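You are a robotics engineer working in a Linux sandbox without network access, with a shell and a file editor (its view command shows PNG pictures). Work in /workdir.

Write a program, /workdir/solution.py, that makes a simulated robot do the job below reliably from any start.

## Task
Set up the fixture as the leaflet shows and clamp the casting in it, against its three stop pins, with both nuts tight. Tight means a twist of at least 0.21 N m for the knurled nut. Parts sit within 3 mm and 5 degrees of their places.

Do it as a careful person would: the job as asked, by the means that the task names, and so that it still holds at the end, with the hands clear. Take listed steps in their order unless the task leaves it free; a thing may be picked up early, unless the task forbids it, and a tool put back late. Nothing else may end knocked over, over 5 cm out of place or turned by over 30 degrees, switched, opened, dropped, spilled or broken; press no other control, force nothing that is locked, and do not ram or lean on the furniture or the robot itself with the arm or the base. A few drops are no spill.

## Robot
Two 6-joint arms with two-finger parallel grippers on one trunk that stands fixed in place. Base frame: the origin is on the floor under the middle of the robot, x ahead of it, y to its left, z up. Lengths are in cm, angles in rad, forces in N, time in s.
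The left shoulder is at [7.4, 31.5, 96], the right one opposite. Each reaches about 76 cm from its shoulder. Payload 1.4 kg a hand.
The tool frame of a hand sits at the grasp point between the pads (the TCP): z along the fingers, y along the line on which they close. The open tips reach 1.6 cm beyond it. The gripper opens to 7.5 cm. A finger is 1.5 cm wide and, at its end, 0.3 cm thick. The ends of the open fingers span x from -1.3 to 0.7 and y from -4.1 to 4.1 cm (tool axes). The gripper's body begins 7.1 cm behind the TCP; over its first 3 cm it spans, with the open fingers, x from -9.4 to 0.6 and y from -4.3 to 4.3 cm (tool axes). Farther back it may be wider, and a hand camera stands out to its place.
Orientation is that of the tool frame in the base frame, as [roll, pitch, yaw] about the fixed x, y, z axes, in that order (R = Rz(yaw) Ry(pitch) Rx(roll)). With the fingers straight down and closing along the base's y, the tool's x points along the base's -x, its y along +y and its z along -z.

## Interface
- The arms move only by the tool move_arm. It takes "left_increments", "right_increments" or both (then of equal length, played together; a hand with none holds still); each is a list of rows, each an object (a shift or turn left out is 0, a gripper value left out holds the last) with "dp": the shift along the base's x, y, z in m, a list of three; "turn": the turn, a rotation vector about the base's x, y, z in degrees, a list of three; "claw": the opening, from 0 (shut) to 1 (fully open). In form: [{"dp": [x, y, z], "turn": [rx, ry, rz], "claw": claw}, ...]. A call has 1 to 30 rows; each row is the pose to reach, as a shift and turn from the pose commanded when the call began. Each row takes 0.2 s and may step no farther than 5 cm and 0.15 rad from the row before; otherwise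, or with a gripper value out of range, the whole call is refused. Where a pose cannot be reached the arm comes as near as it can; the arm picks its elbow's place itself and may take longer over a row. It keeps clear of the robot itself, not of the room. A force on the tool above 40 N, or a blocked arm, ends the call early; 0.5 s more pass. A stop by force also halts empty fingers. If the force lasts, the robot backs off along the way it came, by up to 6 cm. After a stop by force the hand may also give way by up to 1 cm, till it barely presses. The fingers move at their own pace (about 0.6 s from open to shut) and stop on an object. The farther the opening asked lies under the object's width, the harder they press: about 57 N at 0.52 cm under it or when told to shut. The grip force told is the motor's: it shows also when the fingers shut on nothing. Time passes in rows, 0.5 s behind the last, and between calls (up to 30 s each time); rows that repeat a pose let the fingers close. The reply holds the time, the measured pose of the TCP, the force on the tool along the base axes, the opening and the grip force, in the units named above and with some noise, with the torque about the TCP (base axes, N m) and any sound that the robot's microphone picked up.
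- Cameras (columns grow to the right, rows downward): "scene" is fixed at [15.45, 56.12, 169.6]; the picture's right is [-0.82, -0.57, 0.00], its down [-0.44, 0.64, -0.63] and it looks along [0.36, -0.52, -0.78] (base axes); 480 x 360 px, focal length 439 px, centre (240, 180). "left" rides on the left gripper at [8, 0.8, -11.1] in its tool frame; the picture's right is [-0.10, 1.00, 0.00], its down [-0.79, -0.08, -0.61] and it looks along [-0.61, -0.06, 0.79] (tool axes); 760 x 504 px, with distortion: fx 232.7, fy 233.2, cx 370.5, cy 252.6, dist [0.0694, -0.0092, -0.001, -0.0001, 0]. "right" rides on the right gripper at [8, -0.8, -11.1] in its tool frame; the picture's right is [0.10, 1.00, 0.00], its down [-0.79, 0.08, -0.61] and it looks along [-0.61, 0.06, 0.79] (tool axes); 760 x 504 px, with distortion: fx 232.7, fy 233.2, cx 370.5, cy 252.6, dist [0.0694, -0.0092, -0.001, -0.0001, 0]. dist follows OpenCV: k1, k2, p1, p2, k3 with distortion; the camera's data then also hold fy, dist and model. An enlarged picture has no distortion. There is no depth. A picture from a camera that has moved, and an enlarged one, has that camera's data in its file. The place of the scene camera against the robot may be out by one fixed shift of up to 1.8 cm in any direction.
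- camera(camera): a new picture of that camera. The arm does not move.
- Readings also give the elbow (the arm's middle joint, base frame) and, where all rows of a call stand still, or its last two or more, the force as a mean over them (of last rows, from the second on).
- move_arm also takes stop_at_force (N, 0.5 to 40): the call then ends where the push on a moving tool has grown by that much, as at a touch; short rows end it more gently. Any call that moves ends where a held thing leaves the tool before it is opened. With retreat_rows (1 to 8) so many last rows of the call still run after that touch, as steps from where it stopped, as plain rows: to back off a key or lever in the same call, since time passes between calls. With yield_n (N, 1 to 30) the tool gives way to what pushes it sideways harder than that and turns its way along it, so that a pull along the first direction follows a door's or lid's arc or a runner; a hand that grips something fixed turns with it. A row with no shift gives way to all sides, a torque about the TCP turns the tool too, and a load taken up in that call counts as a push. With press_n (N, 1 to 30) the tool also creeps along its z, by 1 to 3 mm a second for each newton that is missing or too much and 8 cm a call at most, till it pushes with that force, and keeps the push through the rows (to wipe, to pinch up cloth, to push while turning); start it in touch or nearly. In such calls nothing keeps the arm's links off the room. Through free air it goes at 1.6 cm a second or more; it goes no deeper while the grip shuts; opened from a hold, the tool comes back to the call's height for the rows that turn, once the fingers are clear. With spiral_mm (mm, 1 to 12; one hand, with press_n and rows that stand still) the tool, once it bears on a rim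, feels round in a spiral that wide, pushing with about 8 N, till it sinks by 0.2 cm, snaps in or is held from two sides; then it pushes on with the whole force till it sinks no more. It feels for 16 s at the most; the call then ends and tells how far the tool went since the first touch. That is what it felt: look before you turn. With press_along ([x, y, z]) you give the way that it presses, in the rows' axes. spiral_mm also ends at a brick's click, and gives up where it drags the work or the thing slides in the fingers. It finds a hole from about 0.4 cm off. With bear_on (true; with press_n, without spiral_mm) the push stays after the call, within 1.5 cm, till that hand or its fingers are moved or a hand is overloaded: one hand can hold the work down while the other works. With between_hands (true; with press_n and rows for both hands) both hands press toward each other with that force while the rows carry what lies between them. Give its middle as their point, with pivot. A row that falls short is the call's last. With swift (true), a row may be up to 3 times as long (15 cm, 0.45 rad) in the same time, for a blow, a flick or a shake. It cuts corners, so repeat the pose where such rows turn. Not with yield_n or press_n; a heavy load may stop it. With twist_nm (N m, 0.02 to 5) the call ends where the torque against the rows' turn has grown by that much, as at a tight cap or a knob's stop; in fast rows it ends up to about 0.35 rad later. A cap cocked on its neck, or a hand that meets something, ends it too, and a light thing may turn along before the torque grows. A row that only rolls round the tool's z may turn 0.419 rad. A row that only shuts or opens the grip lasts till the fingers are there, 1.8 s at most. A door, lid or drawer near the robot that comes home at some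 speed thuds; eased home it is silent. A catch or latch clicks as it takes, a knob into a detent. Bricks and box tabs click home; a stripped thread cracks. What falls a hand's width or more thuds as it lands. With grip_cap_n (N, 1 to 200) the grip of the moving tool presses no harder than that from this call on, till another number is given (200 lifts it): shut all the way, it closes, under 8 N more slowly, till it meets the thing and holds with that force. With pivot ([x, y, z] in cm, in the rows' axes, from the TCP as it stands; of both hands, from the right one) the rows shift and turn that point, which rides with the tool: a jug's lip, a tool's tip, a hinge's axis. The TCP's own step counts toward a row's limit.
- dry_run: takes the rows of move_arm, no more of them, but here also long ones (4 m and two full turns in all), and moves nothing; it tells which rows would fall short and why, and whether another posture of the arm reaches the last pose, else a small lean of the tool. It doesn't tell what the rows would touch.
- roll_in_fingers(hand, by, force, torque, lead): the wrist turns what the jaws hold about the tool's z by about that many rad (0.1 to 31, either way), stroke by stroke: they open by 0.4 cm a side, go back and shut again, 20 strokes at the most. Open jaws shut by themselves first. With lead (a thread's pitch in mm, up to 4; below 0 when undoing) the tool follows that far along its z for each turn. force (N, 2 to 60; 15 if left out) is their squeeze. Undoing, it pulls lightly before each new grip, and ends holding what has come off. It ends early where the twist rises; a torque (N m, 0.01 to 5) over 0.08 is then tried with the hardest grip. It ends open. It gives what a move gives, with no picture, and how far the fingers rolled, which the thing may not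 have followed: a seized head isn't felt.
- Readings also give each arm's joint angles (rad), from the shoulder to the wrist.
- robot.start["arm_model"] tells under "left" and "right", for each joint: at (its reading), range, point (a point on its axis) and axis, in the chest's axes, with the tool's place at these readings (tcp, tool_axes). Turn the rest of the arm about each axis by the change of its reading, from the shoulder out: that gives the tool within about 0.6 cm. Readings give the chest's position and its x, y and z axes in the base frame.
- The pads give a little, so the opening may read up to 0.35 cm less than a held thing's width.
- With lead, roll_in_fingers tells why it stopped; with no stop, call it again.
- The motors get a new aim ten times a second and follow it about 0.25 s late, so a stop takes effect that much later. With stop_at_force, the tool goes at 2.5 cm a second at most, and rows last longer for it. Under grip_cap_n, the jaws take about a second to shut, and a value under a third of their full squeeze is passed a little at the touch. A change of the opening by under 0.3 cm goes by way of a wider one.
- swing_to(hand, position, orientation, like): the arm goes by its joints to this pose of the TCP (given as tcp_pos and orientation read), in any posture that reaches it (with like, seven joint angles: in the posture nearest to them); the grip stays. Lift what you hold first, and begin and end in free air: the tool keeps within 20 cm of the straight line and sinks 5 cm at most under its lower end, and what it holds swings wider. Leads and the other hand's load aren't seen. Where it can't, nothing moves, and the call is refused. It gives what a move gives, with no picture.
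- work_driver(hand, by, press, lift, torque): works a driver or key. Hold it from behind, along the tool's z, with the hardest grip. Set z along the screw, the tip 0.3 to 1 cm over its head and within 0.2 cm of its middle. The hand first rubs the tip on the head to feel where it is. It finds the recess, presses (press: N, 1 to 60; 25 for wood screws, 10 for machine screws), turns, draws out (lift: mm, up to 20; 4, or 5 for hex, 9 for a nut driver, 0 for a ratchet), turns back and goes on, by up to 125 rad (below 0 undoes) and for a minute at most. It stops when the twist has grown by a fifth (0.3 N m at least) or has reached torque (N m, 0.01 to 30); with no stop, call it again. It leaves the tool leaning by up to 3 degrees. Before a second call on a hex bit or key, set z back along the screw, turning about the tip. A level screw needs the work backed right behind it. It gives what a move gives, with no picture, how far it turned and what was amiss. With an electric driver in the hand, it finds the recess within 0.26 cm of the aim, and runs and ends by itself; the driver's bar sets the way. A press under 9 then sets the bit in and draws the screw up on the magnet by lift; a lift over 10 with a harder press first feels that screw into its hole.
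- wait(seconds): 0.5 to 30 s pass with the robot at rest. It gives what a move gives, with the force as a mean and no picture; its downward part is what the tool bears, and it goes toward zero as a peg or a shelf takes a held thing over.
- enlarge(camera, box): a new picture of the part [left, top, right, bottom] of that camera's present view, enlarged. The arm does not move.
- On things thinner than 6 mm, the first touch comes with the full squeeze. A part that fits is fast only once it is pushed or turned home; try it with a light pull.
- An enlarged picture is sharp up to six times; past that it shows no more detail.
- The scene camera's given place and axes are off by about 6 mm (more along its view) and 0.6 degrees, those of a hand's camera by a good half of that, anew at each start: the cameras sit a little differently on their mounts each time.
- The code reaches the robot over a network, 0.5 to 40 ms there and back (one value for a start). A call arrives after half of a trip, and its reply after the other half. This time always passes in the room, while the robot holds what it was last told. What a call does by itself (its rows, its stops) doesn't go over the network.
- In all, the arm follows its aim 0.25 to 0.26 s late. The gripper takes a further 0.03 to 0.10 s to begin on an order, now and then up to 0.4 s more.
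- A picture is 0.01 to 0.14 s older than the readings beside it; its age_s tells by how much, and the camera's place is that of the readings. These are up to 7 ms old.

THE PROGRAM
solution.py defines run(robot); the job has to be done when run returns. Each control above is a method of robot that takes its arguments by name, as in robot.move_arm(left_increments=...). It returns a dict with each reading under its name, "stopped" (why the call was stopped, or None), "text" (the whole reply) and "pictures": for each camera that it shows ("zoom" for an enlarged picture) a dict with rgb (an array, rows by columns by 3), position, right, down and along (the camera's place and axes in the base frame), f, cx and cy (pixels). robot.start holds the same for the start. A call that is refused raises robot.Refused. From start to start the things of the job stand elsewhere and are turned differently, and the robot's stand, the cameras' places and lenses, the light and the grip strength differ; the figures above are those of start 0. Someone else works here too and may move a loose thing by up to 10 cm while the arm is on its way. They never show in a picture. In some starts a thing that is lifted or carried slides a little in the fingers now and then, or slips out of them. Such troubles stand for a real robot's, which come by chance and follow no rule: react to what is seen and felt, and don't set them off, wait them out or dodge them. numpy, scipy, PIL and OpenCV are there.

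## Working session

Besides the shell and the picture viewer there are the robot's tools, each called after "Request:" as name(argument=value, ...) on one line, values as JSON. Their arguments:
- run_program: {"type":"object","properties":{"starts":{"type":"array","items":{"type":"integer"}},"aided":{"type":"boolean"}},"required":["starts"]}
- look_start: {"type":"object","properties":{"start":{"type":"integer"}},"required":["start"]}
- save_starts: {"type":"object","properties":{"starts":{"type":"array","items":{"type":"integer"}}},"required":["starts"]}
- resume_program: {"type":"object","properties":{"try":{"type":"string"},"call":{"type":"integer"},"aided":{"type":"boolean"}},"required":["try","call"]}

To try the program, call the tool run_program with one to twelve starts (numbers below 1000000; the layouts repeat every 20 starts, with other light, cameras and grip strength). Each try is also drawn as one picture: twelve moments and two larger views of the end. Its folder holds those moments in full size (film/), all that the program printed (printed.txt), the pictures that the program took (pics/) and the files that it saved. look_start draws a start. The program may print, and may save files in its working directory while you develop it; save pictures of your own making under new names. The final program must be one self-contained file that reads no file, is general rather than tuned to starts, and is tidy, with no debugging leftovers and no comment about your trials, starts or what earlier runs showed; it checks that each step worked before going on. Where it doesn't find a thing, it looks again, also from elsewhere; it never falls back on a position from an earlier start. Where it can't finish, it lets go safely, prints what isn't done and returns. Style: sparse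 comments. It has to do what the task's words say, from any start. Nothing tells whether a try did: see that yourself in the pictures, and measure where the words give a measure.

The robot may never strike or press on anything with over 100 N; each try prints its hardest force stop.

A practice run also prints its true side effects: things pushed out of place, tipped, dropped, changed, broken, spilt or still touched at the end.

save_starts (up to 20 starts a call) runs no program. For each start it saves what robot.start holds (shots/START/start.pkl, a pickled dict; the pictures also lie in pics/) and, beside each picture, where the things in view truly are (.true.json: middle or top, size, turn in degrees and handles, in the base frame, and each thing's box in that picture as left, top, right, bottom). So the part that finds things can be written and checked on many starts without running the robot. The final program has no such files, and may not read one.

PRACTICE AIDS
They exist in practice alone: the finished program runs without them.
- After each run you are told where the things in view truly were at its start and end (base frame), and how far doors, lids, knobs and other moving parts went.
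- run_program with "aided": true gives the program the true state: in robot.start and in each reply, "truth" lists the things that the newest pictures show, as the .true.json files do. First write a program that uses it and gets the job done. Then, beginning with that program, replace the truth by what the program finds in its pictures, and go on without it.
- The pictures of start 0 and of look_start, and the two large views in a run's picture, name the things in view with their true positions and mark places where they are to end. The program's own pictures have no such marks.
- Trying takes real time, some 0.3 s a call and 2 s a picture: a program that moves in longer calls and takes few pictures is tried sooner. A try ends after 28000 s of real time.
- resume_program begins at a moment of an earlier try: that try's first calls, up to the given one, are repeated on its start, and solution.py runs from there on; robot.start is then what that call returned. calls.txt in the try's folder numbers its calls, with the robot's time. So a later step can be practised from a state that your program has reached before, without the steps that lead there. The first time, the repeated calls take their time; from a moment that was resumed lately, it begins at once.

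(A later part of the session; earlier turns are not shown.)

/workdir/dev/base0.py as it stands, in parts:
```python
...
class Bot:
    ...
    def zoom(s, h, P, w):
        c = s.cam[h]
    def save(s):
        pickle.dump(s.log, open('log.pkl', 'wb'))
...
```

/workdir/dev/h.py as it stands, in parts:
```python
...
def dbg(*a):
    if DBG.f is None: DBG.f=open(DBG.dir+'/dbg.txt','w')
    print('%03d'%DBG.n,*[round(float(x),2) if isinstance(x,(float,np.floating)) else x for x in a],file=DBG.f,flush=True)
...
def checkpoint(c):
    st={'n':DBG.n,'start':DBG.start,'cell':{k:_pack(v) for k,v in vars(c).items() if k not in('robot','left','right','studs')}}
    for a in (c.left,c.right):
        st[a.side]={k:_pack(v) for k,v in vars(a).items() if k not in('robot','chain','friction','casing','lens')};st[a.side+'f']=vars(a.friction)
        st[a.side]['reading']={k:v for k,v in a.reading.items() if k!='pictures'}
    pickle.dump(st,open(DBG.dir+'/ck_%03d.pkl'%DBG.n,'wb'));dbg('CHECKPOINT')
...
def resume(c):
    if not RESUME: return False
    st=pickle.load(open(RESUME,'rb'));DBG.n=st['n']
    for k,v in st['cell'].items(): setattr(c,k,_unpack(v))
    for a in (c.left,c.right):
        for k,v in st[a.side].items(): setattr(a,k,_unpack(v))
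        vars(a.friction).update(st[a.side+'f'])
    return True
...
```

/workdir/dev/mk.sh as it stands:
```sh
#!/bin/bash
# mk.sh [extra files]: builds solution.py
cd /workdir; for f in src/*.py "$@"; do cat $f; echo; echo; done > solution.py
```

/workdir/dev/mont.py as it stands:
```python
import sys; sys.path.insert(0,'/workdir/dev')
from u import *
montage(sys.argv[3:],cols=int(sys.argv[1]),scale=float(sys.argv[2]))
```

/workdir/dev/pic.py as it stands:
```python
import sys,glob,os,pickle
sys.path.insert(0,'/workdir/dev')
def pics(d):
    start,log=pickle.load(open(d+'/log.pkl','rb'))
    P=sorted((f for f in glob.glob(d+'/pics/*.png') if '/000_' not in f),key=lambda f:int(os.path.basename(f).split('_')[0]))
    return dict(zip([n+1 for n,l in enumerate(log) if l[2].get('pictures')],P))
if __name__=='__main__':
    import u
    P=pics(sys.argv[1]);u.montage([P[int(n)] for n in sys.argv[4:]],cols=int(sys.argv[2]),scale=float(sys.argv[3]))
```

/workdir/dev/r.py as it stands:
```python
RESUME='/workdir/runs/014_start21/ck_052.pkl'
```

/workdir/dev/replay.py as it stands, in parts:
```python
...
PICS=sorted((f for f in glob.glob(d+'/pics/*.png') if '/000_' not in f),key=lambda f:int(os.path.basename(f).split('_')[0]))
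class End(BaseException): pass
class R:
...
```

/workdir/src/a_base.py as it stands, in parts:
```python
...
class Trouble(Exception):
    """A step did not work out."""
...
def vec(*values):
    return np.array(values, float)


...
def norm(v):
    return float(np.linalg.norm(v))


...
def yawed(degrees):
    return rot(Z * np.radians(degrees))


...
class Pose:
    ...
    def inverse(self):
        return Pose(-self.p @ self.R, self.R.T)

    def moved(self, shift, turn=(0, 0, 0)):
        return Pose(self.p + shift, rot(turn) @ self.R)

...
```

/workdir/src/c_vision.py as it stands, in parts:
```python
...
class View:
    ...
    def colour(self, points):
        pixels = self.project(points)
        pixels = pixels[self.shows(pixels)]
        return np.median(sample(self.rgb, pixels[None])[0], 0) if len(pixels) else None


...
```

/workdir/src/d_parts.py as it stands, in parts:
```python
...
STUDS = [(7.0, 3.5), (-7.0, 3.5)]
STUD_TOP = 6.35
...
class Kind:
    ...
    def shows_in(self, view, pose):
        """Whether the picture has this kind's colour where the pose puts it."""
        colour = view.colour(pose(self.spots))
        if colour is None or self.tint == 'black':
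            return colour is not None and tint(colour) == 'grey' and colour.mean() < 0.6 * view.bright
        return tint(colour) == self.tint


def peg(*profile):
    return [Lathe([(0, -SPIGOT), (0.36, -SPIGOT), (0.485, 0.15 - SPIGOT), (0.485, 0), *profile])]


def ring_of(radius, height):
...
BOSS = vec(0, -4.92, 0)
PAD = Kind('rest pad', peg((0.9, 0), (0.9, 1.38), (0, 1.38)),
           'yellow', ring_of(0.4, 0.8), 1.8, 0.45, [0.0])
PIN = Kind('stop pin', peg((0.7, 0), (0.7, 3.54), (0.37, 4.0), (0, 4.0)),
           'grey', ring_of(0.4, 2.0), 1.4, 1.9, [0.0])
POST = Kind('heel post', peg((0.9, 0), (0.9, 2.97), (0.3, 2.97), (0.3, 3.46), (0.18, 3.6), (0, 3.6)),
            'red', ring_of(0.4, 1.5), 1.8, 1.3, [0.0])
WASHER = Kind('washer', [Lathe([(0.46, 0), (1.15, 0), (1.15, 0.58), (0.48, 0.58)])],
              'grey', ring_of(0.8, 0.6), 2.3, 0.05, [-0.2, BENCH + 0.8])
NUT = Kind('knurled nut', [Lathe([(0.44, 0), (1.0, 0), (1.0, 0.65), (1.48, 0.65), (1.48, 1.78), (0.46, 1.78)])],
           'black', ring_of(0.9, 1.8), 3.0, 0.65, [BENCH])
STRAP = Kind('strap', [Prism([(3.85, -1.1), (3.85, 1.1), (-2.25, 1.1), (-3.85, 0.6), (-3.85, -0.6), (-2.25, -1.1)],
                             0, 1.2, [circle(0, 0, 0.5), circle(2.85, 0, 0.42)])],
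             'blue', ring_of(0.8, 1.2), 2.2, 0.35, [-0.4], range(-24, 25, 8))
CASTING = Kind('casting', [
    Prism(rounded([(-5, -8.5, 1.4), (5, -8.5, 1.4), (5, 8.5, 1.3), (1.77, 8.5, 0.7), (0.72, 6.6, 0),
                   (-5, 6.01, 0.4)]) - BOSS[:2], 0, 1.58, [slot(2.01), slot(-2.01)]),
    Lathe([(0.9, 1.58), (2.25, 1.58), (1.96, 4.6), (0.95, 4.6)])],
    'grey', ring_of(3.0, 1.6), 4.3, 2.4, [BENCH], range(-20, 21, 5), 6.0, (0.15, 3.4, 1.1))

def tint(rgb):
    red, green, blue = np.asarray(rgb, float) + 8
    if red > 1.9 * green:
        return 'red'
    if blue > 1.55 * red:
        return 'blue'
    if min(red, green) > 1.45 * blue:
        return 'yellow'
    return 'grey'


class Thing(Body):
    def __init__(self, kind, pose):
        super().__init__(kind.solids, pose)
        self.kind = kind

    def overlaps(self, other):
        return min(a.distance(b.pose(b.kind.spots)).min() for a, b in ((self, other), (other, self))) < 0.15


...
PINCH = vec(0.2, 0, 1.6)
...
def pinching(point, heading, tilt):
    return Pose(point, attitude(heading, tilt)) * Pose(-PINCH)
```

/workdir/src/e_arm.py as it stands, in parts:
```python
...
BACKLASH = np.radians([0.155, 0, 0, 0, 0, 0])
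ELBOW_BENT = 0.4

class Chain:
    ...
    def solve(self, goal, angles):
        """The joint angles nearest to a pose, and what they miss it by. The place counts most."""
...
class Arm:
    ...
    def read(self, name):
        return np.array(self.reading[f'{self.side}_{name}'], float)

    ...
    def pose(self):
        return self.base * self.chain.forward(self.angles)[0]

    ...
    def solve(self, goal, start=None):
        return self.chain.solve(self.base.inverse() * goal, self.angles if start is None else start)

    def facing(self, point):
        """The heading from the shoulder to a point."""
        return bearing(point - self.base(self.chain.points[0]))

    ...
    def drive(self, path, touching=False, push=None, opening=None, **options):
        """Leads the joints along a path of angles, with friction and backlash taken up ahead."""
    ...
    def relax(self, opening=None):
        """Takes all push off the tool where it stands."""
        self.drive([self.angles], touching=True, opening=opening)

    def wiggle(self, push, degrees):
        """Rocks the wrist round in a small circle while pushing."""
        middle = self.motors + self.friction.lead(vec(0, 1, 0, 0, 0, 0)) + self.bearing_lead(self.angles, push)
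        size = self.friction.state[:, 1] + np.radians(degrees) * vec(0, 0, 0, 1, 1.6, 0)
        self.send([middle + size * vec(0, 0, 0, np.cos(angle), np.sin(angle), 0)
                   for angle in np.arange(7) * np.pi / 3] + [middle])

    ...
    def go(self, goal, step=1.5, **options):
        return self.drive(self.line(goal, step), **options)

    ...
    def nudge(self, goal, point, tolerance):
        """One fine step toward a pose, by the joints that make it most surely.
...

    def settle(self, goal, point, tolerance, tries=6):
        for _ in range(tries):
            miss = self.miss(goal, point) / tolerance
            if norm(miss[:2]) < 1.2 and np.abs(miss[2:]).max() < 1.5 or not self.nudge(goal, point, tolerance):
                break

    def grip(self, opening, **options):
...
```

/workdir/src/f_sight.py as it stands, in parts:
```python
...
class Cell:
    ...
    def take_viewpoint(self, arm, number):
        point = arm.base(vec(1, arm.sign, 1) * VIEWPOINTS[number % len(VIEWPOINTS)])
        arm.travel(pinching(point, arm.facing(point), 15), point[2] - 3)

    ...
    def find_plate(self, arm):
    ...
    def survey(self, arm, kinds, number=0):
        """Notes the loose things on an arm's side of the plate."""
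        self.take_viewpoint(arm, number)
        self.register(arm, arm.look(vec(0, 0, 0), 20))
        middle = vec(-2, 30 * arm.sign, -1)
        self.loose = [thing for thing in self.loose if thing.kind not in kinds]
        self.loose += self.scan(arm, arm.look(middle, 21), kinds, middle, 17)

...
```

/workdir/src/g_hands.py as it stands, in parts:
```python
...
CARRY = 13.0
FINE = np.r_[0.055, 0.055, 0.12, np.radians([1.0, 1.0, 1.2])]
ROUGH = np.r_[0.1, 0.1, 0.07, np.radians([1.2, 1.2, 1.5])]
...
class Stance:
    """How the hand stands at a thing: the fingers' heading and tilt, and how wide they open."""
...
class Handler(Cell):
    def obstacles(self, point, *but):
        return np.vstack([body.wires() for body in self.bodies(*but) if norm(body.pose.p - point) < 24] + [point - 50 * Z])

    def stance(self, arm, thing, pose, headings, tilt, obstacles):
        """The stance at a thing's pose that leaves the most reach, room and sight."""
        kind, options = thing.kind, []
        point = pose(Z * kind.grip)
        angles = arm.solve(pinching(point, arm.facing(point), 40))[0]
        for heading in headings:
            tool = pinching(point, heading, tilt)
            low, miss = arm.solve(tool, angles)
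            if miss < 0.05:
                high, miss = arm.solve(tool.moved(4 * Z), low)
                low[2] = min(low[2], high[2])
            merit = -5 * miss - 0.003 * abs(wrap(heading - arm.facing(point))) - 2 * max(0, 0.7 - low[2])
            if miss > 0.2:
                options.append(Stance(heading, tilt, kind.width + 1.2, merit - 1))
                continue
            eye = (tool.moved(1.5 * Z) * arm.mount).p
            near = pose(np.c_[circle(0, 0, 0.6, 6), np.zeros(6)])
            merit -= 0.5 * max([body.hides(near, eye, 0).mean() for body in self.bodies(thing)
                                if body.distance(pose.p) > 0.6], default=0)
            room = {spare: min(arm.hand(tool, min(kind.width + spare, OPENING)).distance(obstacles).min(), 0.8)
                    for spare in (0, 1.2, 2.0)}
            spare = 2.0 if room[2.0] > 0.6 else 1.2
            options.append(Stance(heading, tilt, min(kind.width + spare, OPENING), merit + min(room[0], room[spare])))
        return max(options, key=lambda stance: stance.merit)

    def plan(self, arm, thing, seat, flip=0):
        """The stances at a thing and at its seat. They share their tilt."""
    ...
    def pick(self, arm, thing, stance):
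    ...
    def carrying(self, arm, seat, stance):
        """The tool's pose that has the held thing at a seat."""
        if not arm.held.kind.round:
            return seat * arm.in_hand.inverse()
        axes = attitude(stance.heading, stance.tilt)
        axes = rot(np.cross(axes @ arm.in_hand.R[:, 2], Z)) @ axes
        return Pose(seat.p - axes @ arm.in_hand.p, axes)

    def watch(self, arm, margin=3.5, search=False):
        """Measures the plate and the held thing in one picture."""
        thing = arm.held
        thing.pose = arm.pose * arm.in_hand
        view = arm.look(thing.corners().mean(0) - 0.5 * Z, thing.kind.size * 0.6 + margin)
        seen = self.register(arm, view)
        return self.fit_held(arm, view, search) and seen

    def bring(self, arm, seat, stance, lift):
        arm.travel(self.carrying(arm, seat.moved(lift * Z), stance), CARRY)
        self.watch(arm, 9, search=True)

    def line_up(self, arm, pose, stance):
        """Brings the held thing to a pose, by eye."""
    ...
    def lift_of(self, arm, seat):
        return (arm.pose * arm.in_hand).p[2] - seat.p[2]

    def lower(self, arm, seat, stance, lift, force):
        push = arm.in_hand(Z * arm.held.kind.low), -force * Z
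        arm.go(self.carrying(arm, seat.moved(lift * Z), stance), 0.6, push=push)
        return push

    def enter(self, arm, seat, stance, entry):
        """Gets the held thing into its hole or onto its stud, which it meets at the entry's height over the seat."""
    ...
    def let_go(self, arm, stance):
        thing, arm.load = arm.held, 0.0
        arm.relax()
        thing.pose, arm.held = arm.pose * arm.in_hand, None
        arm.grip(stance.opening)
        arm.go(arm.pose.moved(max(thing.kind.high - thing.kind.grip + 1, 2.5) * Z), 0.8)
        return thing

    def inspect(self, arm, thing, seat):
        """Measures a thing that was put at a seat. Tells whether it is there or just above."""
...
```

```bash
cd /workdir; python3 - <<'E'
import re
def sub(f,a,b,n=1):
    s=open(f).read();assert s.count(a)>=1,(f,a);open(f,'w').write(s.replace(a,b))
sub('src/e_arm.py','ELBOW_BENT = 0.4','ELBOW_BENT = 0.72  # a straighter arm sways in a way that the readings do not show')
sub('src/e_arm.py','''    def settle(self, goal, point, tolerance, tries=6):
        for _ in range(tries):
            miss = self.miss(goal, point) / tolerance
            if norm(miss[:2]) < 1.2 and np.abs(miss[2:]).max() < 1.5 or not self.nudge(goal, point, tolerance):
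                break
''','''    def settle(self, goal, point, tolerance):
        for slack in np.geomspace(1, 2, 14):
            miss = self.miss(goal, point) / tolerance / slack
            if norm(miss[:2]) < 1.2 and np.abs(miss[2:]).max() < 1.5 or not self.nudge(goal, point, tolerance):
                break
''')
sub('src/g_hands.py','2 * max(0, 0.7 - low[2])','2 * max(0, 0.85 - low[2])')
sub('src/g_hands.py','np.radians([1.0, 1.0, 1.2])]','np.radians([1.3, 1.3, 1.3])]')
E
cat > src/h_job.py <<'E'
# ---------------------------------------------------------------- the job

CASTING_SEAT = Pose(BOSS + vec(0.085, -0.08, PAD.high))
STRAP_HEIGHT = PAD.high + CASTING.solids[0].high
STAGE = vec(-8.7, -6.5, 0)


class Job(Handler):
    def park(self, arm):
        self.take_viewpoint(arm, 0)

    def nearest(self, kind):
        return min((t for t in self.loose if t.kind is kind), key=lambda t: (round(t.pose.p[0] / 4), abs(t.pose.p[1])))

    def take(self, arm, thing, seat, flip=0):
        first, last = self.plan(arm, thing, seat, flip)
        if not self.pick(arm, thing, first):
            raise Trouble('pick failed')
        return last

    def insert(self, arm, thing, seat, entry, flip=0):
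        stance = self.take(arm, thing, seat, flip)
        self.bring(arm, seat, stance, entry + 2.2)
        arm.go(self.carrying(arm, seat.moved((entry + 0.4) * Z), stance), 0.6)
        self.enter(arm, seat, stance, entry)
        self.lower(arm, seat, stance, 0.1, 2.0)
        self.lift_of(arm, seat)
        self.let_go(arm, stance)
        self.inspect(arm, thing, seat)
        thing.pose = seat
        self.placed.append(thing)

    def set_casting(self):
        arm, thing = self.right, self.nearest(CASTING)
        clear = CASTING_SEAT.moved(vec(-0.6, 0.6, 0))
        stance = self.take(arm, thing, clear)
        self.bring(arm, clear, stance, 7.0)
        arm.go(self.carrying(arm, clear.moved(5.6 * Z), stance), 0.7)
        self.watch(arm, 5)
        arm.go(self.carrying(arm, clear.moved(0.6 * Z), stance), 0.7)
        self.watch(arm, 5)
        arm.go(self.carrying(arm, clear, stance), 0.4, touching=True)
        arm.load = 0.0
        grip = arm.in_hand(Z * CASTING.grip)
        for force in (vec(4, -4, -1, 0, 0, -15), vec(8, -8, -1, 0, 0, -25)):
            arm.go(self.carrying(arm, CASTING_SEAT, stance), 0.3, push=(grip, force))
            self.watch(arm, 5)
        self.let_go(arm, stance)
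        self.inspect(arm, thing, CASTING_SEAT)
        self.placed.append(thing)

    def set_strap(self, x, y):
        flip = 0 if x > 0 else 180
        thing = self.nearest(STRAP)
        stage = Pose(STAGE, yawed(110 if flip else -50))
        arm = self.right
        stance = self.take(arm, thing, stage)
        self.bring(arm, stage, stance, 2.2)
        self.lower(arm, stage, stance, 0, 1.5)
        self.let_go(arm, stance)
        self.inspect(arm, thing, stage)
        self.loose.append(thing)
        self.park(arm)
        self.insert(self.left, thing, Pose((x, y, STRAP_HEIGHT), yawed(flip)), STUD_TOP - STRAP_HEIGHT, flip)
        self.park(self.left)
E
cat > dev/x4.py <<'E'
def run(robot):
    c=Job(robot);resume(c)
    n=lambda k:sum(t.kind is k for t in c.placed)
    if not n(CASTING):
        c.park(c.left);c.right.base=c.left.base;c.find_plate(c.right);c.survey(c.right,[CASTING,STRAP]);checkpoint(c)
        c.set_casting();checkpoint(c)
    for x,y in STUDS[n(STRAP):]:
        c.set_strap(x,y);checkpoint(c)
    c.loose=[t for t in c.loose if t.kind is not WASHER or t.pose.p[2]>-.7]
    for x,y in STUDS[n(WASHER):]:
        h=STRAP_HEIGHT+STRAP.high
        c.insert(c.left,c.nearest(WASHER),Pose((x,y,h)),STUD_TOP-h);checkpoint(c)
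E
echo "RESUME='/workdir/runs/014_start0/ck_211.pkl'" > dev/r.py; dev/mk.sh dev/x4.py dev/h.py dev/r.py; tail -3 runs/014_start0/calls.txt
```

```text
209 318.3 s move_arm
210 320.1 s move_arm
211 320.1 s enlarge
```

Request:
resume_program(try="014_start0", call=211)

```text
start 0: the program crashed; ended at 414 s after 55 calls; force stops 0; side effects: none; picture: runs/019_start0/film.png
truly, at the start (base frame, cm): rest pad middle [53.3, 31.7, 76.0], turned -90.0 degrees; rest pad middle [53.3, 22.7, 76.0], turned -90.0 degrees; rest pad middle [58.7, 27.2, 76.0], turned -90.0 degrees; stop pin middle [58.7, 31.7, 77.3], turned -90.0 degrees; stop pin middle [58.8, 18.3, 77.3], turned -90.0 degrees; stop pin middle [53.3, 18.3, 77.3], turned -90.0 degrees; heel post middle [53.3, 27.2, 77.1], turned -90.0 degrees; heel post middle [58.7, 22.8, 77.1], turned -90.0 degrees; master casting middle [46.4, -25.6, 76.3], turned -85.0 degrees; strap clamp middle [56.1, -38.3, 76.2], turned -96.0 degrees; thick washer middle [53.4, 39.5, 76.1], turned -90.0 degrees; strap clamp middle [55.5, -43.6, 76.2], turned -93.0 degrees; thick washer middle [58.6, 39.5, 76.1], turned -90.0 degrees; knurled nut middle [44.8, 31.2, 74.9], turned -106.0 degrees; knurled nut middle [40.6, 16.6, 74.9], turned -86.0 degrees
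truly, at the end (base frame, cm): rest pad middle [53.6, -7.2, 77.4], turned -131.0 degrees; rest pad middle [46.5, 2.1, 76.9], turned -2.0 degrees; stop pin middle [50.0, -9.3, 77.3], turned -133.0 degrees; stop pin middle [60.7, 10.0, 76.7], turned -103.0 degrees; stop pin middle [57.8, -5.5, 77.3], turned -99.0 degrees; heel post middle [61.8, 3.5, 77.1], turned -96.0 degrees; heel post middle [42.2, 3.5, 77.1], turned -87.0 degrees; master casting middle [52.0, 0.2, 79.9], turned -94.0 degrees; strap clamp middle [42.6, -6.7, 76.6], turned -140.0 degrees; thick washer middle [53.4, 39.5, 76.1], turned -90.0 degrees; strap clamp middle [55.5, -43.6, 76.2], turned -93.0 degrees; thick washer middle [58.6, 39.5, 76.1], turned -90.0 degrees; knurled nut middle [44.8, 31.2, 74.9], turned -106.0 degrees; knurled nut middle [40.6, 16.6, 74.9], turned -86.0 degrees; leaflet middle [81.2, -5.2, 87.3], turned -84.0 degrees
Traceback (most recent call last):
  File "solution.py", line 1480, in run
    try: _run(Logged(robot))
         ~~~~^^^^^^^^^^^^^^^
  File "solution.py", line 1363, in run
    c.set_strap(x,y);checkpoint(c)
    ~~~~~~~~~~~^^^^^
  File "solution.py", line 1352, in set_strap
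    self.insert(self.left, thing, Pose((x, y, STRAP_HEIGHT), yawed(flip)), STUD_TOP - STRAP_HEIGHT, flip)
    ~~~~~~~~~~~^^^^^^^^^^^^^^^^^^^^^^^^^^^^^^^^^^^^^^^^^^^^^^^^^^^^^^^^^^^^^^^^^^^^^^^^^^^^^^^^^^^^^^^^^^
  File "solution.py", line 1310, in insert
    stance = self.take(arm, thing, seat, flip)
  File "solution.py", line 1306, in take
    raise Trouble('pick failed')
<run_path>.Trouble: pick failed
```

```bash
cd /workdir; grep -v nudge runs/019_start0/dbg.txt | cut -c1-170 | head -70; tail -8 runs/019_start0/printed.txt
```

```text
212   travel l [ 0.04 -0.04 -0.20 -0.26  0.38 -0.15] elb 1.53 fr [-0.09 -0.09 -0.22  0.13 -0.03  0.00] [ 0.28  0.87  0.43  0.51  0.38  0.31]
213   travel r [ 0.22 -0.05  0.22 -0.05 -0.58  0.02] elb 1.54 fr [ 0.02  0.05 -0.09  0.01 -0.09 -0.04] [ 0.23  0.72  0.45  0.37  0.26  0.28]
214  cal r True 0.93 118 [-0.25  0.12  0.18  0.08 -0.12 -0.06]
216   travel r [ 0.30  0.11 -0.01 -3.71  4.27 -0.98] elb 0.75 fr [ 0.03  0.22 -0.21  0.13  0.01  0.03] [ 0.24  0.83  0.53  0.29  0.32  0.33]
217  reg r True 0.86 260 [ 1.14  0.56 -0.40 -2.42 -0.68 -3.37]
218   travel r [ 0.05 -0.07 -0.18  0.21  0.06 -0.13] elb 1.52 fr [-0.05  0.27 -0.17  0.07 -0.07  0.02] [ 0.28  0.80  0.56  0.25  0.37  0.33]
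219  reg r True 0.7 472 [-1.59  0.75  0.09  1.29 -0.65 -0.33]
220  scan 4.11 strap [  4.11 -38.22  -0.44] -6 s0.86 m1.48; strap [  3.48 -43.58  -0.44] -3 s0.83 m1.40; casting [ -5.11 -30.51  -2.16] 5 s0.81 m1.37
220 CHECKPOINT
220 PLAN casting [ -5.11 -30.51  -2.16] [-0.52 -4.40  1.38] h5 t20 o6.3 m0.78 h0 t20 o6.3 m0.71 0.35
221   travel r [ 0.12 -0.00  0.17 -0.17 -0.56  0.04] elb 1.82 fr [-0.05  0.13 -0.14 -0.00 -0.07  0.02] [ 0.28  0.72  0.58  0.29  0.37  0.33]
222  again casting True 0.86* 0.38 0.36 [ 0.20  0.03 -0.09  0.53 -0.13  0.44]
224  again casting True 0.78* [-0.00 -0.03  0.08 -0.31 -0.06 -0.04]
226   grip 0 4.0 56.9 [ 0.09 -0.04  0.02 -0.14 -0.23  0.07]
227   go [ 0.20 -0.06  0.37 -0.18 -0.44 -0.06] F [ 1.70  0.10 -9.50]
228   travel r [ 0.48 -0.03 -0.55  0.17 -0.22 -0.19] elb 0.78 fr [-0.12  0.26 -0.19 -0.15 -0.10  0.01] [ 0.25  0.57  0.56  0.37  0.36  0.29]
229  reg r True 0.84 157 [-0.06  0.04 -0.19 -0.73 -0.17  0.27]
229  held True 0.91* [ 0.13  0.08 -0.05 -0.19  0.47  0.10] at [-1.19 -4.31  8.75] 0.86 0.42
230   go [ 0.17  0.34 -0.04  0.47 -0.83  0.01] F [-2.00 -0.10 -4.70]
231  reg r True 0.73 111 [ 0.07 -0.11  0.04 -0.16 -0.11 -0.17]
231  held True 0.86* [ 0.01 -0.00 -0.03  0.17  0.00  0.04] at [-0.68 -4.89  7.09] 1.05 -0.28
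232   go [ 0.13  0.25 -0.70  0.49 -0.45  0.35] F [ 3.70  2.00  0.00]
233  reg r True 0.79 181 [ 0.05 -0.04  0.03 -0.14  0.25 -0.13]
233  held True 0.88* [-0.02 -0.00  0.01  0.01 -0.66 -0.01] at [-0.62 -4.73  2.71] 0.64 -0.47
234   go [ 0.07  0.25 -1.25  0.53  0.04  0.27] F [ 1.80  1.60  0.40]
235   go [-0.18  0.46 -1.09  1.19  0.90  1.19] F [-9.90 -0.40  5.20]
236  reg r False 0.19 38 [ 0.00  0.00  0.00  0.00  0.00  0.00]
236  held True 0.87* [-0.01 -0.00  0.01 -0.14 -0.22 -0.07] at [ 0.35 -5.55  2.46] 1.55 -1.07
237   go [-0.44  0.71 -1.09  1.35  1.51  2.12] F [-9.50  5.90  4.70]
238  reg r False 0.36 66 [ 0.00  0.00  0.00  0.00  0.00  0.00]
238  held True 0.88* [ 0.00  0.00  0.00 -0.01  0.08  0.01] at [ 0.63 -5.82  2.47] 1.96 -2.11
240   grip 6.3 6.29 0.0 [-0.05  0.13  0.03  0.06 -0.02  0.16]
241   go [ 0.07 -0.00  0.82  0.19 -0.36 -0.02] F [-0.30 -0.40 -1.50]
242  reg r True 0.74 271 [-0.09  0.27 -0.01  0.34  0.09  0.17]
242 INSPECT casting False 0.31* 0.24 0.24 [-0.03 -0.04 -0.09  0.48 -1.74  0.19]
242 CHECKPOINT
242 PLAN strap [  4.11 -38.22  -0.44] [-8.70 -6.50  0.00] h-6 t23 o4.2 m0.79 h-50 t23 o3.4 m0.55 0.97
243   travel r [-0.01  0.00 -0.06  0.06  0.19  0.03] elb 1.37 fr [-0.03  0.17 -0.15 -0.16 -0.13  0.03] [ 0.21  0.67  0.72  0.54  0.38  0.21]
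244  again strap True 0.87* 0.55 0.46 [ 0.48  0.21 -0.18 -0.64 -0.21  0.37]
246  again strap True 0.85* [ 0.05 -0.06  0.01 -0.24  0.03 -0.19]
253   grip 0 2.16 57.2 [-0.00  0.03  0.01  0.10 -0.01  0.04]
254   go [ 0.28 -0.01  0.56 -0.03 -0.96  0.05] F [-0.70  0.00 -2.90]
255   travel r [ 0.37 -0.06  0.22  0.07 -0.64 -0.25] elb 1.5 fr [-0.04 -0.13 -0.24 -0.10  0.05  0.02] [ 0.21  0.79  0.68  0.45  0.38  0.19]
256  reg r True 0.88 127 [ 0.10  0.00  0.08  0.10 -0.18 -0.38]
256  held True 0.82* 0.84 0.81 [-0.08  0.01 -0.10 -0.23 -0.11  0.09] at [-8.97 -6.46  2.17] 0.23 -50.13
257   go [ 0.62  0.26 -0.11  0.67 -1.16 -0.07] F [-3.90 -1.90  4.20]
259   grip 3.4 3.34 0.0 [ 0.02  0.01 -0.00  0.02 -0.04  0.11]
260   go [-0.19 -0.15 -0.14 -0.24  0.36  0.00] F [ 1.00 -0.30 -2.00]
261  reg r True 0.89 184 [ 0.07 -0.04 -0.10 -0.09  0.27  0.04]
261 INSPECT strap False 0.28* 0.14 0.14 [-0.01  0.02 -0.21  0.40  0.22  1.78]
262   travel r [-0.08  0.02 -0.01  0.10  0.46  0.29] elb 1.55 fr [-0.05 -0.02 -0.23 -0.00 -0.03 -0.07] [ 0.22  0.74  0.63  0.42  0.42  0.23]
262 PLAN strap [-8.71 -6.48 -0.21] [ 7.00  3.50  2.96] h-48 t38 o4.2 m0.79 h0 t38 o3.4 m0.63 1.04
263   travel l [ 0.18  0.07  0.00 -0.01 -0.11 -0.00] elb 1.66 fr [-0.15 -0.04 -0.24  0.13 -0.03  0.00] [ 0.25  0.89  0.42  0.51  0.38  0.31]
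264  again strap True 0.82* 0.43 0.54 [-0.59 -0.36  0.04 -0.90 -0.24 -1.42]
266  again strap False 0.77 [ 0.00  0.00  0.00  0.00  0.00  0.00]
  File "solution.py", line 1352, in set_strap
    self.insert(self.left, thing, Pose((x, y, STRAP_HEIGHT), yawed(flip)), STUD_TOP - STRAP_HEIGHT, flip)
    ~~~~~~~~~~~^^^^^^^^^^^^^^^^^^^^^^^^^^^^^^^^^^^^^^^^^^^^^^^^^^^^^^^^^^^^^^^^^^^^^^^^^^^^^^^^^^^^^^^^^^
  File "solution.py", line 1310, in insert
    stance = self.take(arm, thing, seat, flip)
  File "solution.py", line 1306, in take
    raise Trouble('pick failed')
<run_path>.Trouble: pick failed
```

```bash
cd /workdir/runs/019_start0; python3 ../../dev/mont.py 3 0.55 o_220.jpg o_224.jpg o_229.jpg o_233.jpg o_236.jpg o_246.jpg o_261.jpg o_264.jpg $(ls pics/*zoom.png | tail -1)
```

```text
(no output)
```

View /tmp/m.png

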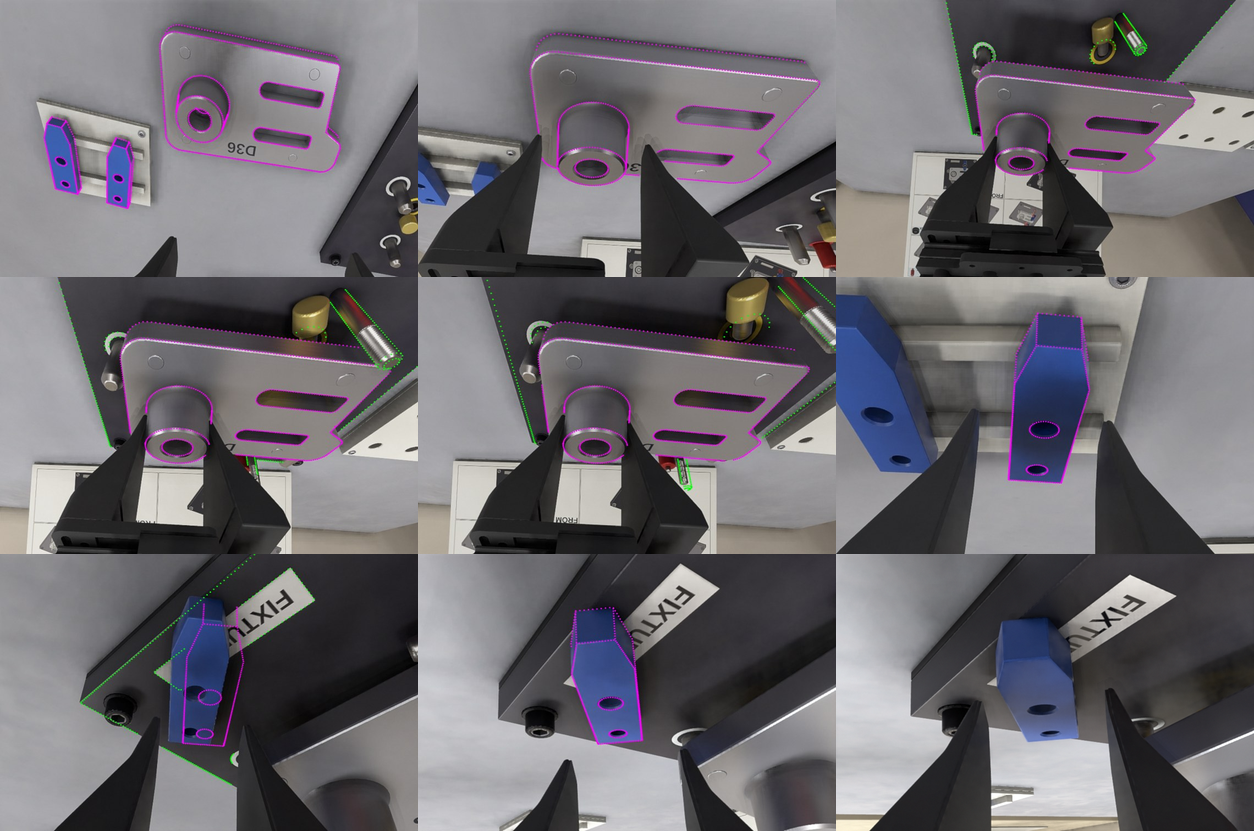

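```bash
cd /workdir; python3 - <<'E'
from PIL import Image
import glob,numpy as np
f=sorted(glob.glob('runs/019_start0/pics/*zoom.png'))[-1]
im=np.array(Image.open(f))
for p in ((370,260),(340,280),(400,290),(370,310),(350,170),(360,220)): print(im[p[1],p[0]])
print(len(glob.glob('runs/019_start0/pics/*png')))
E
diff <(cut -d' ' -f1,2,4 runs/019_start0/calls.txt | head -211) <(cut -d' ' -f1,2,4 runs/014_start0/calls.txt) | head -5; python3 dev/replay.py runs/019_start0 2>&1 | tail -3; tail -3 /tmp/rp/dbg.txt
```

```text
[ 76  83 115]
[ 84  89 116]
[ 82  87 118]
[ 94 104 145]
[ 38  55 102]
[ 71  83 124]
20
4c4
< 4 9.3 move_arm
---
> 4 9.4 move_arm
6c6
replay ends at 6 camera
214  cal r False 0.1 12 [ 0.00  0.00  0.00  0.00  0.00  0.00]
216   travel r [ -8.83 -14.43   2.13  -6.87  13.79   7.93] elb 0.75 fr [-0.05 -0.13  0.03  0.01 -0.09 -0.11] [ 0.18  0.62  0.36  0.37  0.26  0.33]
217  cal r False 0.31 46 [ 0.00  0.00  0.00  0.00  0.00  0.00]
```

```bash
cd /workdir; python3 - <<'E'
def sub(f,a,b,n=1):
    s=open(f).read();assert s.count(a)>=1,(f,a);open(f,'w').write(s.replace(a,b))
sub('src/d_parts.py','''        colour = view.colour(pose(self.spots))
        if colour is None or self.tint == 'black':
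            return colour is not None and tint(colour) == 'grey' and colour.mean() < 0.6 * view.bright
        return tint(colour) == self.tint
''','''        colour = view.colour(pose(self.spots))
        if colour is None:
            return False
        red, green, blue = colour + 8.0
        tints = {'red': np.log(red / green) / 0.64, 'blue': np.log(blue / red) / 0.44,
                 'yellow': np.log(min(red, green) / blue) / 0.37}
        if self.tint in tints:
            return tints[self.tint] > 0.5
        return max(tints.values()) < 1 and (self.tint == 'grey' or colour.mean() < 0.6 * view.bright)
''')
s=open('src/d_parts.py').read();i=s.index('def tint(');j=s.index('class Thing');open('src/d_parts.py','w').write(s[:i]+s[j:])
sub('dev/replay.py',"class End","PICS=PICS[len(PICS)-sum(len(l[2].get('pictures') or ()) for l in log):]\nclass End")
E
cat > dev/x5.py <<'E'
def run(robot):
    c=Job(robot);arm=c.left
    for a in (c.right,c.left): c.park(a)
    c.find_plate(arm);c.survey(arm,[PAD,PIN,POST,WASHER,NUT])
    nut=c.nearest(NUT);x,y=STUDS[1];seat=Pose((x,y,STUD_TOP))
    tilt=20;f=arm.facing(seat.p)
    s0=c.stance(arm,nut,nut.pose,arm.facing(nut.pose.p)+np.arange(-45,46,15),tilt,c.obstacles(nut.pose.p,nut))
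    if not c.pick(arm,nut,s0): return
    s=Stance(f+45,tilt,5,0)
    c.bring(arm,seat,s,2.2)
    arm.go(c.carrying(arm,seat.moved(.4*Z),s),.6)
    c.line_up(arm,seat.moved(.25*Z),s)
    push=c.lower(arm,seat,s,-.25,2);c.lift_of(arm,seat);c.watch(arm)
    arm.wiggle(push,.7);c.lift_of(arm,seat);c.watch(arm)
    def say(): dbg('   F',arm.read('wrist_force'),'T',arm.read('torque'),arm.reading['text'].split('\n')[0][:150])
    def arc(h0,h1,lift,push=None):
        path=[arm.angles]
        for h in np.linspace(h0,h1,12)[1:]:
            path.append(arm.solve(pinching(seat.p+(lift+NUT.grip)*Z,h,tilt),path[-1])[0])
        arm.drive(path[1:],push=push,touching=True);say()
    lift=c.lift_of(arm,seat)
    for k in range(8):
        arc(f+45,f-45,lift-.05,(PINCH,-2*Z));c.lift_of(arm,seat);c.watch(arm);lift=c.lift_of(arm,seat)
        if k<1:
            arm.drive([arm.angles],push=(PINCH,3*Z));c.watch(arm)
            if c.lift_of(arm,seat)>lift+.25: dbg('NOT ON');c.lower(arm,seat,Stance(f-45,tilt,5,0),lift,2)
        arm.relax();arm.held=None;arm.grip(4.6)
        arc(f-45,f+45,lift)
        c.inspect(arm,nut,seat.moved(lift*Z));lift=nut.pose.p[2]-STUD_TOP;dbg('NUT',k,lift)
        arm.settle(pinching(seat.p+(lift+NUT.grip)*Z,f+45,tilt),PINCH,ROUGH)
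        arm.in_hand=arm.pose.inverse()*nut.pose;arm.grip(0,grip_cap_n=200);arm.held=nut
    arm.relax();arm.held=None;arm.grip(4.6);arm.go(arm.pose.moved(3*Z));c.inspect(arm,nut,seat.moved(lift*Z))
E
dev/mk.sh dev/x5.py dev/h.py
```

```text
(no output)
```

Request:
run_program(starts=[0])

```text
start 0: the program ran to its end; ended at 201 s after 108 calls; force stops 0; side effects: none; picture: runs/020_start0/film.png
truly, at the start (base frame, cm): rest pad middle [53.3, 31.7, 76.0], turned -90.0 degrees; rest pad middle [53.3, 22.7, 76.0], turned -90.0 degrees; rest pad middle [58.7, 27.2, 76.0], turned -90.0 degrees; stop pin middle [58.7, 31.7, 77.3], turned -90.0 degrees; stop pin middle [58.8, 18.3, 77.3], turned -90.0 degrees; stop pin middle [53.3, 18.3, 77.3], turned -90.0 degrees; heel post middle [53.3, 27.2, 77.1], turned -90.0 degrees; heel post middle [58.7, 22.8, 77.1], turned -90.0 degrees; master casting middle [46.4, -25.6, 76.3], turned -85.0 degrees; strap clamp middle [56.1, -38.3, 76.2], turned -96.0 degrees; thick washer middle [53.4, 39.5, 76.1], turned -90.0 degrees; strap clamp middle [55.5, -43.6, 76.2], turned -93.0 degrees; thick washer middle [58.6, 39.5, 76.1], turned -90.0 degrees; knurled nut middle [44.8, 31.2, 74.9], turned -106.0 degrees; knurled nut middle [40.6, 16.6, 74.9], turned -86.0 degrees
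truly, at the end (base frame, cm): rest pad middle [53.3, 31.7, 76.0], turned -90.0 degrees; rest pad middle [53.3, 22.7, 76.0], turned -90.0 degrees; rest pad middle [58.7, 27.2, 76.0], turned -90.0 degrees; stop pin middle [58.7, 31.7, 77.3], turned -90.0 degrees; stop pin middle [58.8, 18.3, 77.3], turned -90.0 degrees; stop pin middle [53.3, 18.3, 77.3], turned -90.0 degrees; heel post middle [53.3, 27.2, 77.1], turned -90.0 degrees; heel post middle [58.7, 22.8, 77.1], turned -90.0 degrees; master casting middle [46.4, -25.6, 76.3], turned -85.0 degrees; strap clamp middle [56.1, -38.3, 76.2], turned -96.0 degrees; thick washer middle [53.4, 39.5, 76.1], turned -90.0 degrees; strap clamp middle [55.5, -43.6, 76.2], turned -93.0 degrees; thick washer middle [58.6, 39.5, 76.1], turned -90.0 degrees; knurled nut middle [44.8, 31.2, 74.9], turned -106.0 degrees; knurled nut middle [45.1, 3.5, 82.2], turned -50.0 degrees; leaflet middle [81.2, -5.2, 87.3], turned -84.0 degrees
```

```bash
cd /workdir; sed -n '/scan/,$p' runs/020_start0/dbg.txt | grep -vE "nudge| reg .* True| scan" | cut -c1-170 | head -90; tail -8 runs/020_start0/printed.txt
```

```text
013   travel l [ 0.17 -0.11  0.08 -0.23  0.06 -0.04] elb 2.04 fr [-0.09 -0.08 -0.01 -0.01 -0.02 -0.04] [ 0.27  0.93  0.46  0.43  0.29  0.24]
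014  again knurled nut True 0.55* 0.23 [ 0.00 -0.22 -0.02 -0.87 -0.76  0.00]
016  again knurled nut True 0.58* [-0.03 -0.08  0.02 -0.19 -0.31  0.00]
019   grip 0 2.88 56.6 [ 0.00  0.00  0.00  0.00 -0.01  0.00]
020   go [ 0.16 -0.07 -0.00 -0.14 -0.17  0.10] F [ 0.50  0.50 -3.00]
021   travel l [ 0.06 -0.02  0.13  0.21 -0.10  0.06] elb 1.21 fr [-0.05 -0.11 -0.11  0.07 -0.01 -0.01] [ 0.29  0.96  0.41  0.39  0.37  0.25]
022  held True 0.76* 0.73 0.60 [-0.05 -0.03 -0.02  0.20 -0.02 -0.06] at [-6.81  3.66  8.22] 0.14 32.25
023   go [ 0.18 -0.08  0.20 -0.26 -0.35  0.18] F [ 0.30  0.10  0.60]
024  held True 0.45* [-0.01 -0.01  0.01  0.26 -0.16 -0.10] at [-7.14  3.63  6.54] 0.1 32.17
027   go [ 0.15 -0.08  0.06 -0.15 -0.48 -0.08] F [-6.30  4.40  2.60]
027   lift -0.32 [-0.17  0.09]
028  held True 0.48* [-0.00 -0.00  0.01  0.05 -0.08 -0.04] at [-7.14  3.59  6.06] 0.33 32.47
029   lift -0.28 [-0.11  0.16]
030  held True 0.49* [-0.01 -0.01  0.01  0.06 -0.09 -0.04] at [-7.12  3.60  6.07] 0.19 32.54
030   lift -0.28 [-0.12  0.10]
031    F [-3.60  0.50  0.20] T [ 0.17  0.20  0.09] t: 52.4
031   lift -0.99 [-0.00 -0.29]
032  held True 0.47* [ 0.00  0.00 -0.00 -0.08  0.28  0.00] at [-6.99  3.23  5.34] 1.52 -56.64
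032   lift -1.01 [ 0.01 -0.27]
034  held True 0.51* [ 0.00  0.00 -0.00 -0.01  0.03 -0.02] at [-6.99  3.25  5.37] 1.58 -56.53
034   lift -0.98 [ 0.01 -0.25]
036   grip 4.6 4.57 0.0 [ 0.00 -0.00  0.02 -0.01 -0.01  0.00]
037    F [-3.70  4.60 -1.50] T [-0.03 -0.02 -0.03] t: 62.5
038 INSPECT knurled nut True 0.43 0.52* 0.20 [-0.05 -0.02  0.23  0.04 -0.18 -0.00]
038 NUT 0 -0.78
041   grip 0 2.89 56.8 [ 0.01  0.03  0.14  0.01 -0.17  0.03]
042    F [-7.50  3.20  1.80] T [-0.16 -0.34  0.08] t: 72.2
042   lift -0.84 [ 0.06  0.02]
043  held True 0.47* [ 0.05 -0.03  0.04 -0.25  1.93  0.08] at [-7.04  3.56  5.49] 1.23 -88.68
043   lift -0.86 [-0.04  0.06]
045   grip 4.6 4.56 0.0 [ 0.03 -0.01 -0.02  0.02 -0.00  0.01]
046    F [-5.90  4.60 -1.20] T [-0.04 -0.01 -0.04] t: 80.7
047 INSPECT knurled nut True 0.50* 0.22 0.27 [-0.04 -0.01  0.04  0.22 -0.20 -0.00]
047 NUT 1 -0.82
049   grip 0 2.85 56.9 [ 0.02 -0.02  0.08 -0.19 -0.19  0.27]
050    F [-5.20  2.10  1.00] T [-0.02 -0.34  0.08] t: 89.4
050   lift -0.91 [ 0.07  0.01]
051  held True 0.48* [-0.01  0.01  0.01 -0.33  1.38  0.12] at [-7.03  3.55  5.42] 1.27 -89.32
051   lift -0.93 [-0.03  0.05]
053   grip 4.6 4.58 0.0 [ 0.00 -0.04  0.02 -0.13  0.01 -0.03]
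054    F [-1.30  0.60 -0.30] T [ 0.01 -0.04 -0.03] t: 98.3
055 INSPECT knurled nut True 0.53* 0.53 0.28 [-0.05 -0.02  0.09  0.02 -0.09 -0.00]
055 NUT 2 -0.84
059   grip 0 2.89 56.9 [-0.01  0.05 -0.12  0.08  0.13  0.04]
060    F [-4.30  1.70  1.30] T [ 0.08 -0.08  0.06] t: 108.9
060   lift -1.04 [ 0.13  0.04]
061  held False 0.42 0.41 0.42 [ 0.00  0.00  0.00  0.00  0.00  0.00] at [-6.99  3.59  5.31] 0.48 -88.83
061   lift -1.04 [ 0.01  0.09]
063   grip 4.6 4.6 0.0 [ 0.01 -0.01  0.00 -0.01 -0.03 -0.00]
064    F [-4.80  4.50 -0.90] T [-0.04 -0.04 -0.04] t: 117.9
065 INSPECT knurled nut True 0.48 0.51* 0.24 [-0.07 -0.03  0.18  0.01 -0.09 -0.00]
065 NUT 3 -0.86
069   grip 0 2.88 57.1 [-0.00  0.03  0.10  0.05 -0.07  0.03]
070    F [-4.70  2.10  2.10] T [ 0.02 -0.20  0.10] t: 128.5
070   lift -0.96 [ 0.17  0.03]
071  held True 0.49* [ 0.01 -0.05  0.00 -0.32  1.30  0.11] at [-7.04  3.59  5.39] 1.34 -89.19
071   lift -0.96 [-0.04  0.09]
073   grip 4.6 4.59 0.1 [ 0.01 -0.01 -0.01 -0.03 -0.03  0.01]
074    F [-3.30  3.20 -0.10] T [-0.02 -0.01 -0.05] t: 137.4
075 INSPECT knurled nut True 0.52* 0.25 0.29 [-0.02 -0.02  0.04  0.08 -0.19 -0.00]
075 NUT 4 -0.92
077   grip 0 2.89 57.2 [-0.02  0.01  0.03  0.00  0.01 -0.00]
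078    F [-4.60  1.60  2.20] T [-0.07 -0.19  0.11] t: 146.0
078   lift -1.08 [ 0.17  0.03]
079  held False 0.39 0.41 0.42 [ 0.00  0.00  0.00  0.00  0.00  0.00] at [-7.01  3.57  5.25] 0.56 -88.58
079   lift -1.1 [-0.01  0.07]
081   grip 4.6 4.62 0.0 [ 0.00 -0.00  0.01 -0.01 -0.02 -0.00]
082    F [-3.40  3.80 -0.60] T [-0.05  0.00 -0.02] t: 155.0
083 INSPECT knurled nut True 0.54* 0.52 0.22 [ 0.01 -0.02  0.13  0.16 -0.35 -0.00]
083 NUT 5 -0.97
088   grip 0 2.89 57.3 [-0.03 -0.04 -0.28  0.10  0.44  0.07]
089    F [-1.10  0.40  1.60] T [ 0.14 -0.07  0.05] t: 166.6
089   lift -1.35 [ 0.15 -0.01]
090  held False 0.11 0.47 0.49 [ 0.00  0.00  0.00  0.00  0.00  0.00] at [-7.05  3.52  4.92] 0.71 -89.31
090   lift -1.43 [-0.05  0.02]
092   grip 4.6 4.59 0.0 [-0.02  0.01 -0.02  0.01  0.01 -0.00]
093    F [-4.20  3.10 -0.10] T [-0.06 -0.02 -0.08] t: 175.9
094 INSPECT knurled nut False 0.22 0.48* 0.21 [-0.03 -0.03  0.45  0.04 -0.17 -0.00]
094 NUT 6 -0.98
096   grip 0 2.9 57.2 [-0.00  0.03  0.01  0.06 -0.01  0.19]
097    F [-4.70  1.20  2.30] T [ 0.19  0.06  0.08] t: 184.6
097   lift -1.16 [ 0.18 -0.02]
098  held True 0.47* [-0.05 -0.01 -0.05 -0.27  0.91  0.10] at [-7.02  3.51  5.21] 1.09 -88.44
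098   lift -1.14 [-0.02  0.01]
100   grip 4.6 4.59 0.1 [-0.01  0.01  0.03 -0.02 -0.02 -0.00]
101    F [-2.90  3.60  0.90] T [-0.06  0.02 -0.05] t: 193.5
102 INSPECT knurled nut False 0.41* 0.41 0.15 [-0.01  0.00  0.12 -0.17 -0.39 -0.00]
102 NUT 7 -1.03
104   grip 0 2.87 57.0 [ 0.04 -0.02  0.21 -0.14 -0.21  0.00]
106   grip 4.6 4.59 0.0 [ 0.00  0.00 -0.01  0.01  0.00  0.00]
```

```bash
cd /workdir/runs/020_start0; python3 - <<'E'
import sys;sys.path.insert(0,'/workdir/dev')
from pic import pics
from PIL import Image
P=pics('/workdir/runs/020_start0')
ns=[16,24,28,32,38,102]
m=Image.new('RGB',(1380,920))
for k,n in enumerate(ns):
    im=Image.open(P[n]);m.paste(im.crop((210,90,550,430)).resize((460,460),Image.LANCZOS),(460*(k%3),460*(k//3)))
m.save('/tmp/m.png')
E
grep -E "TEXT|STOP" dbg.txt | head
```

```text
(no output)
```

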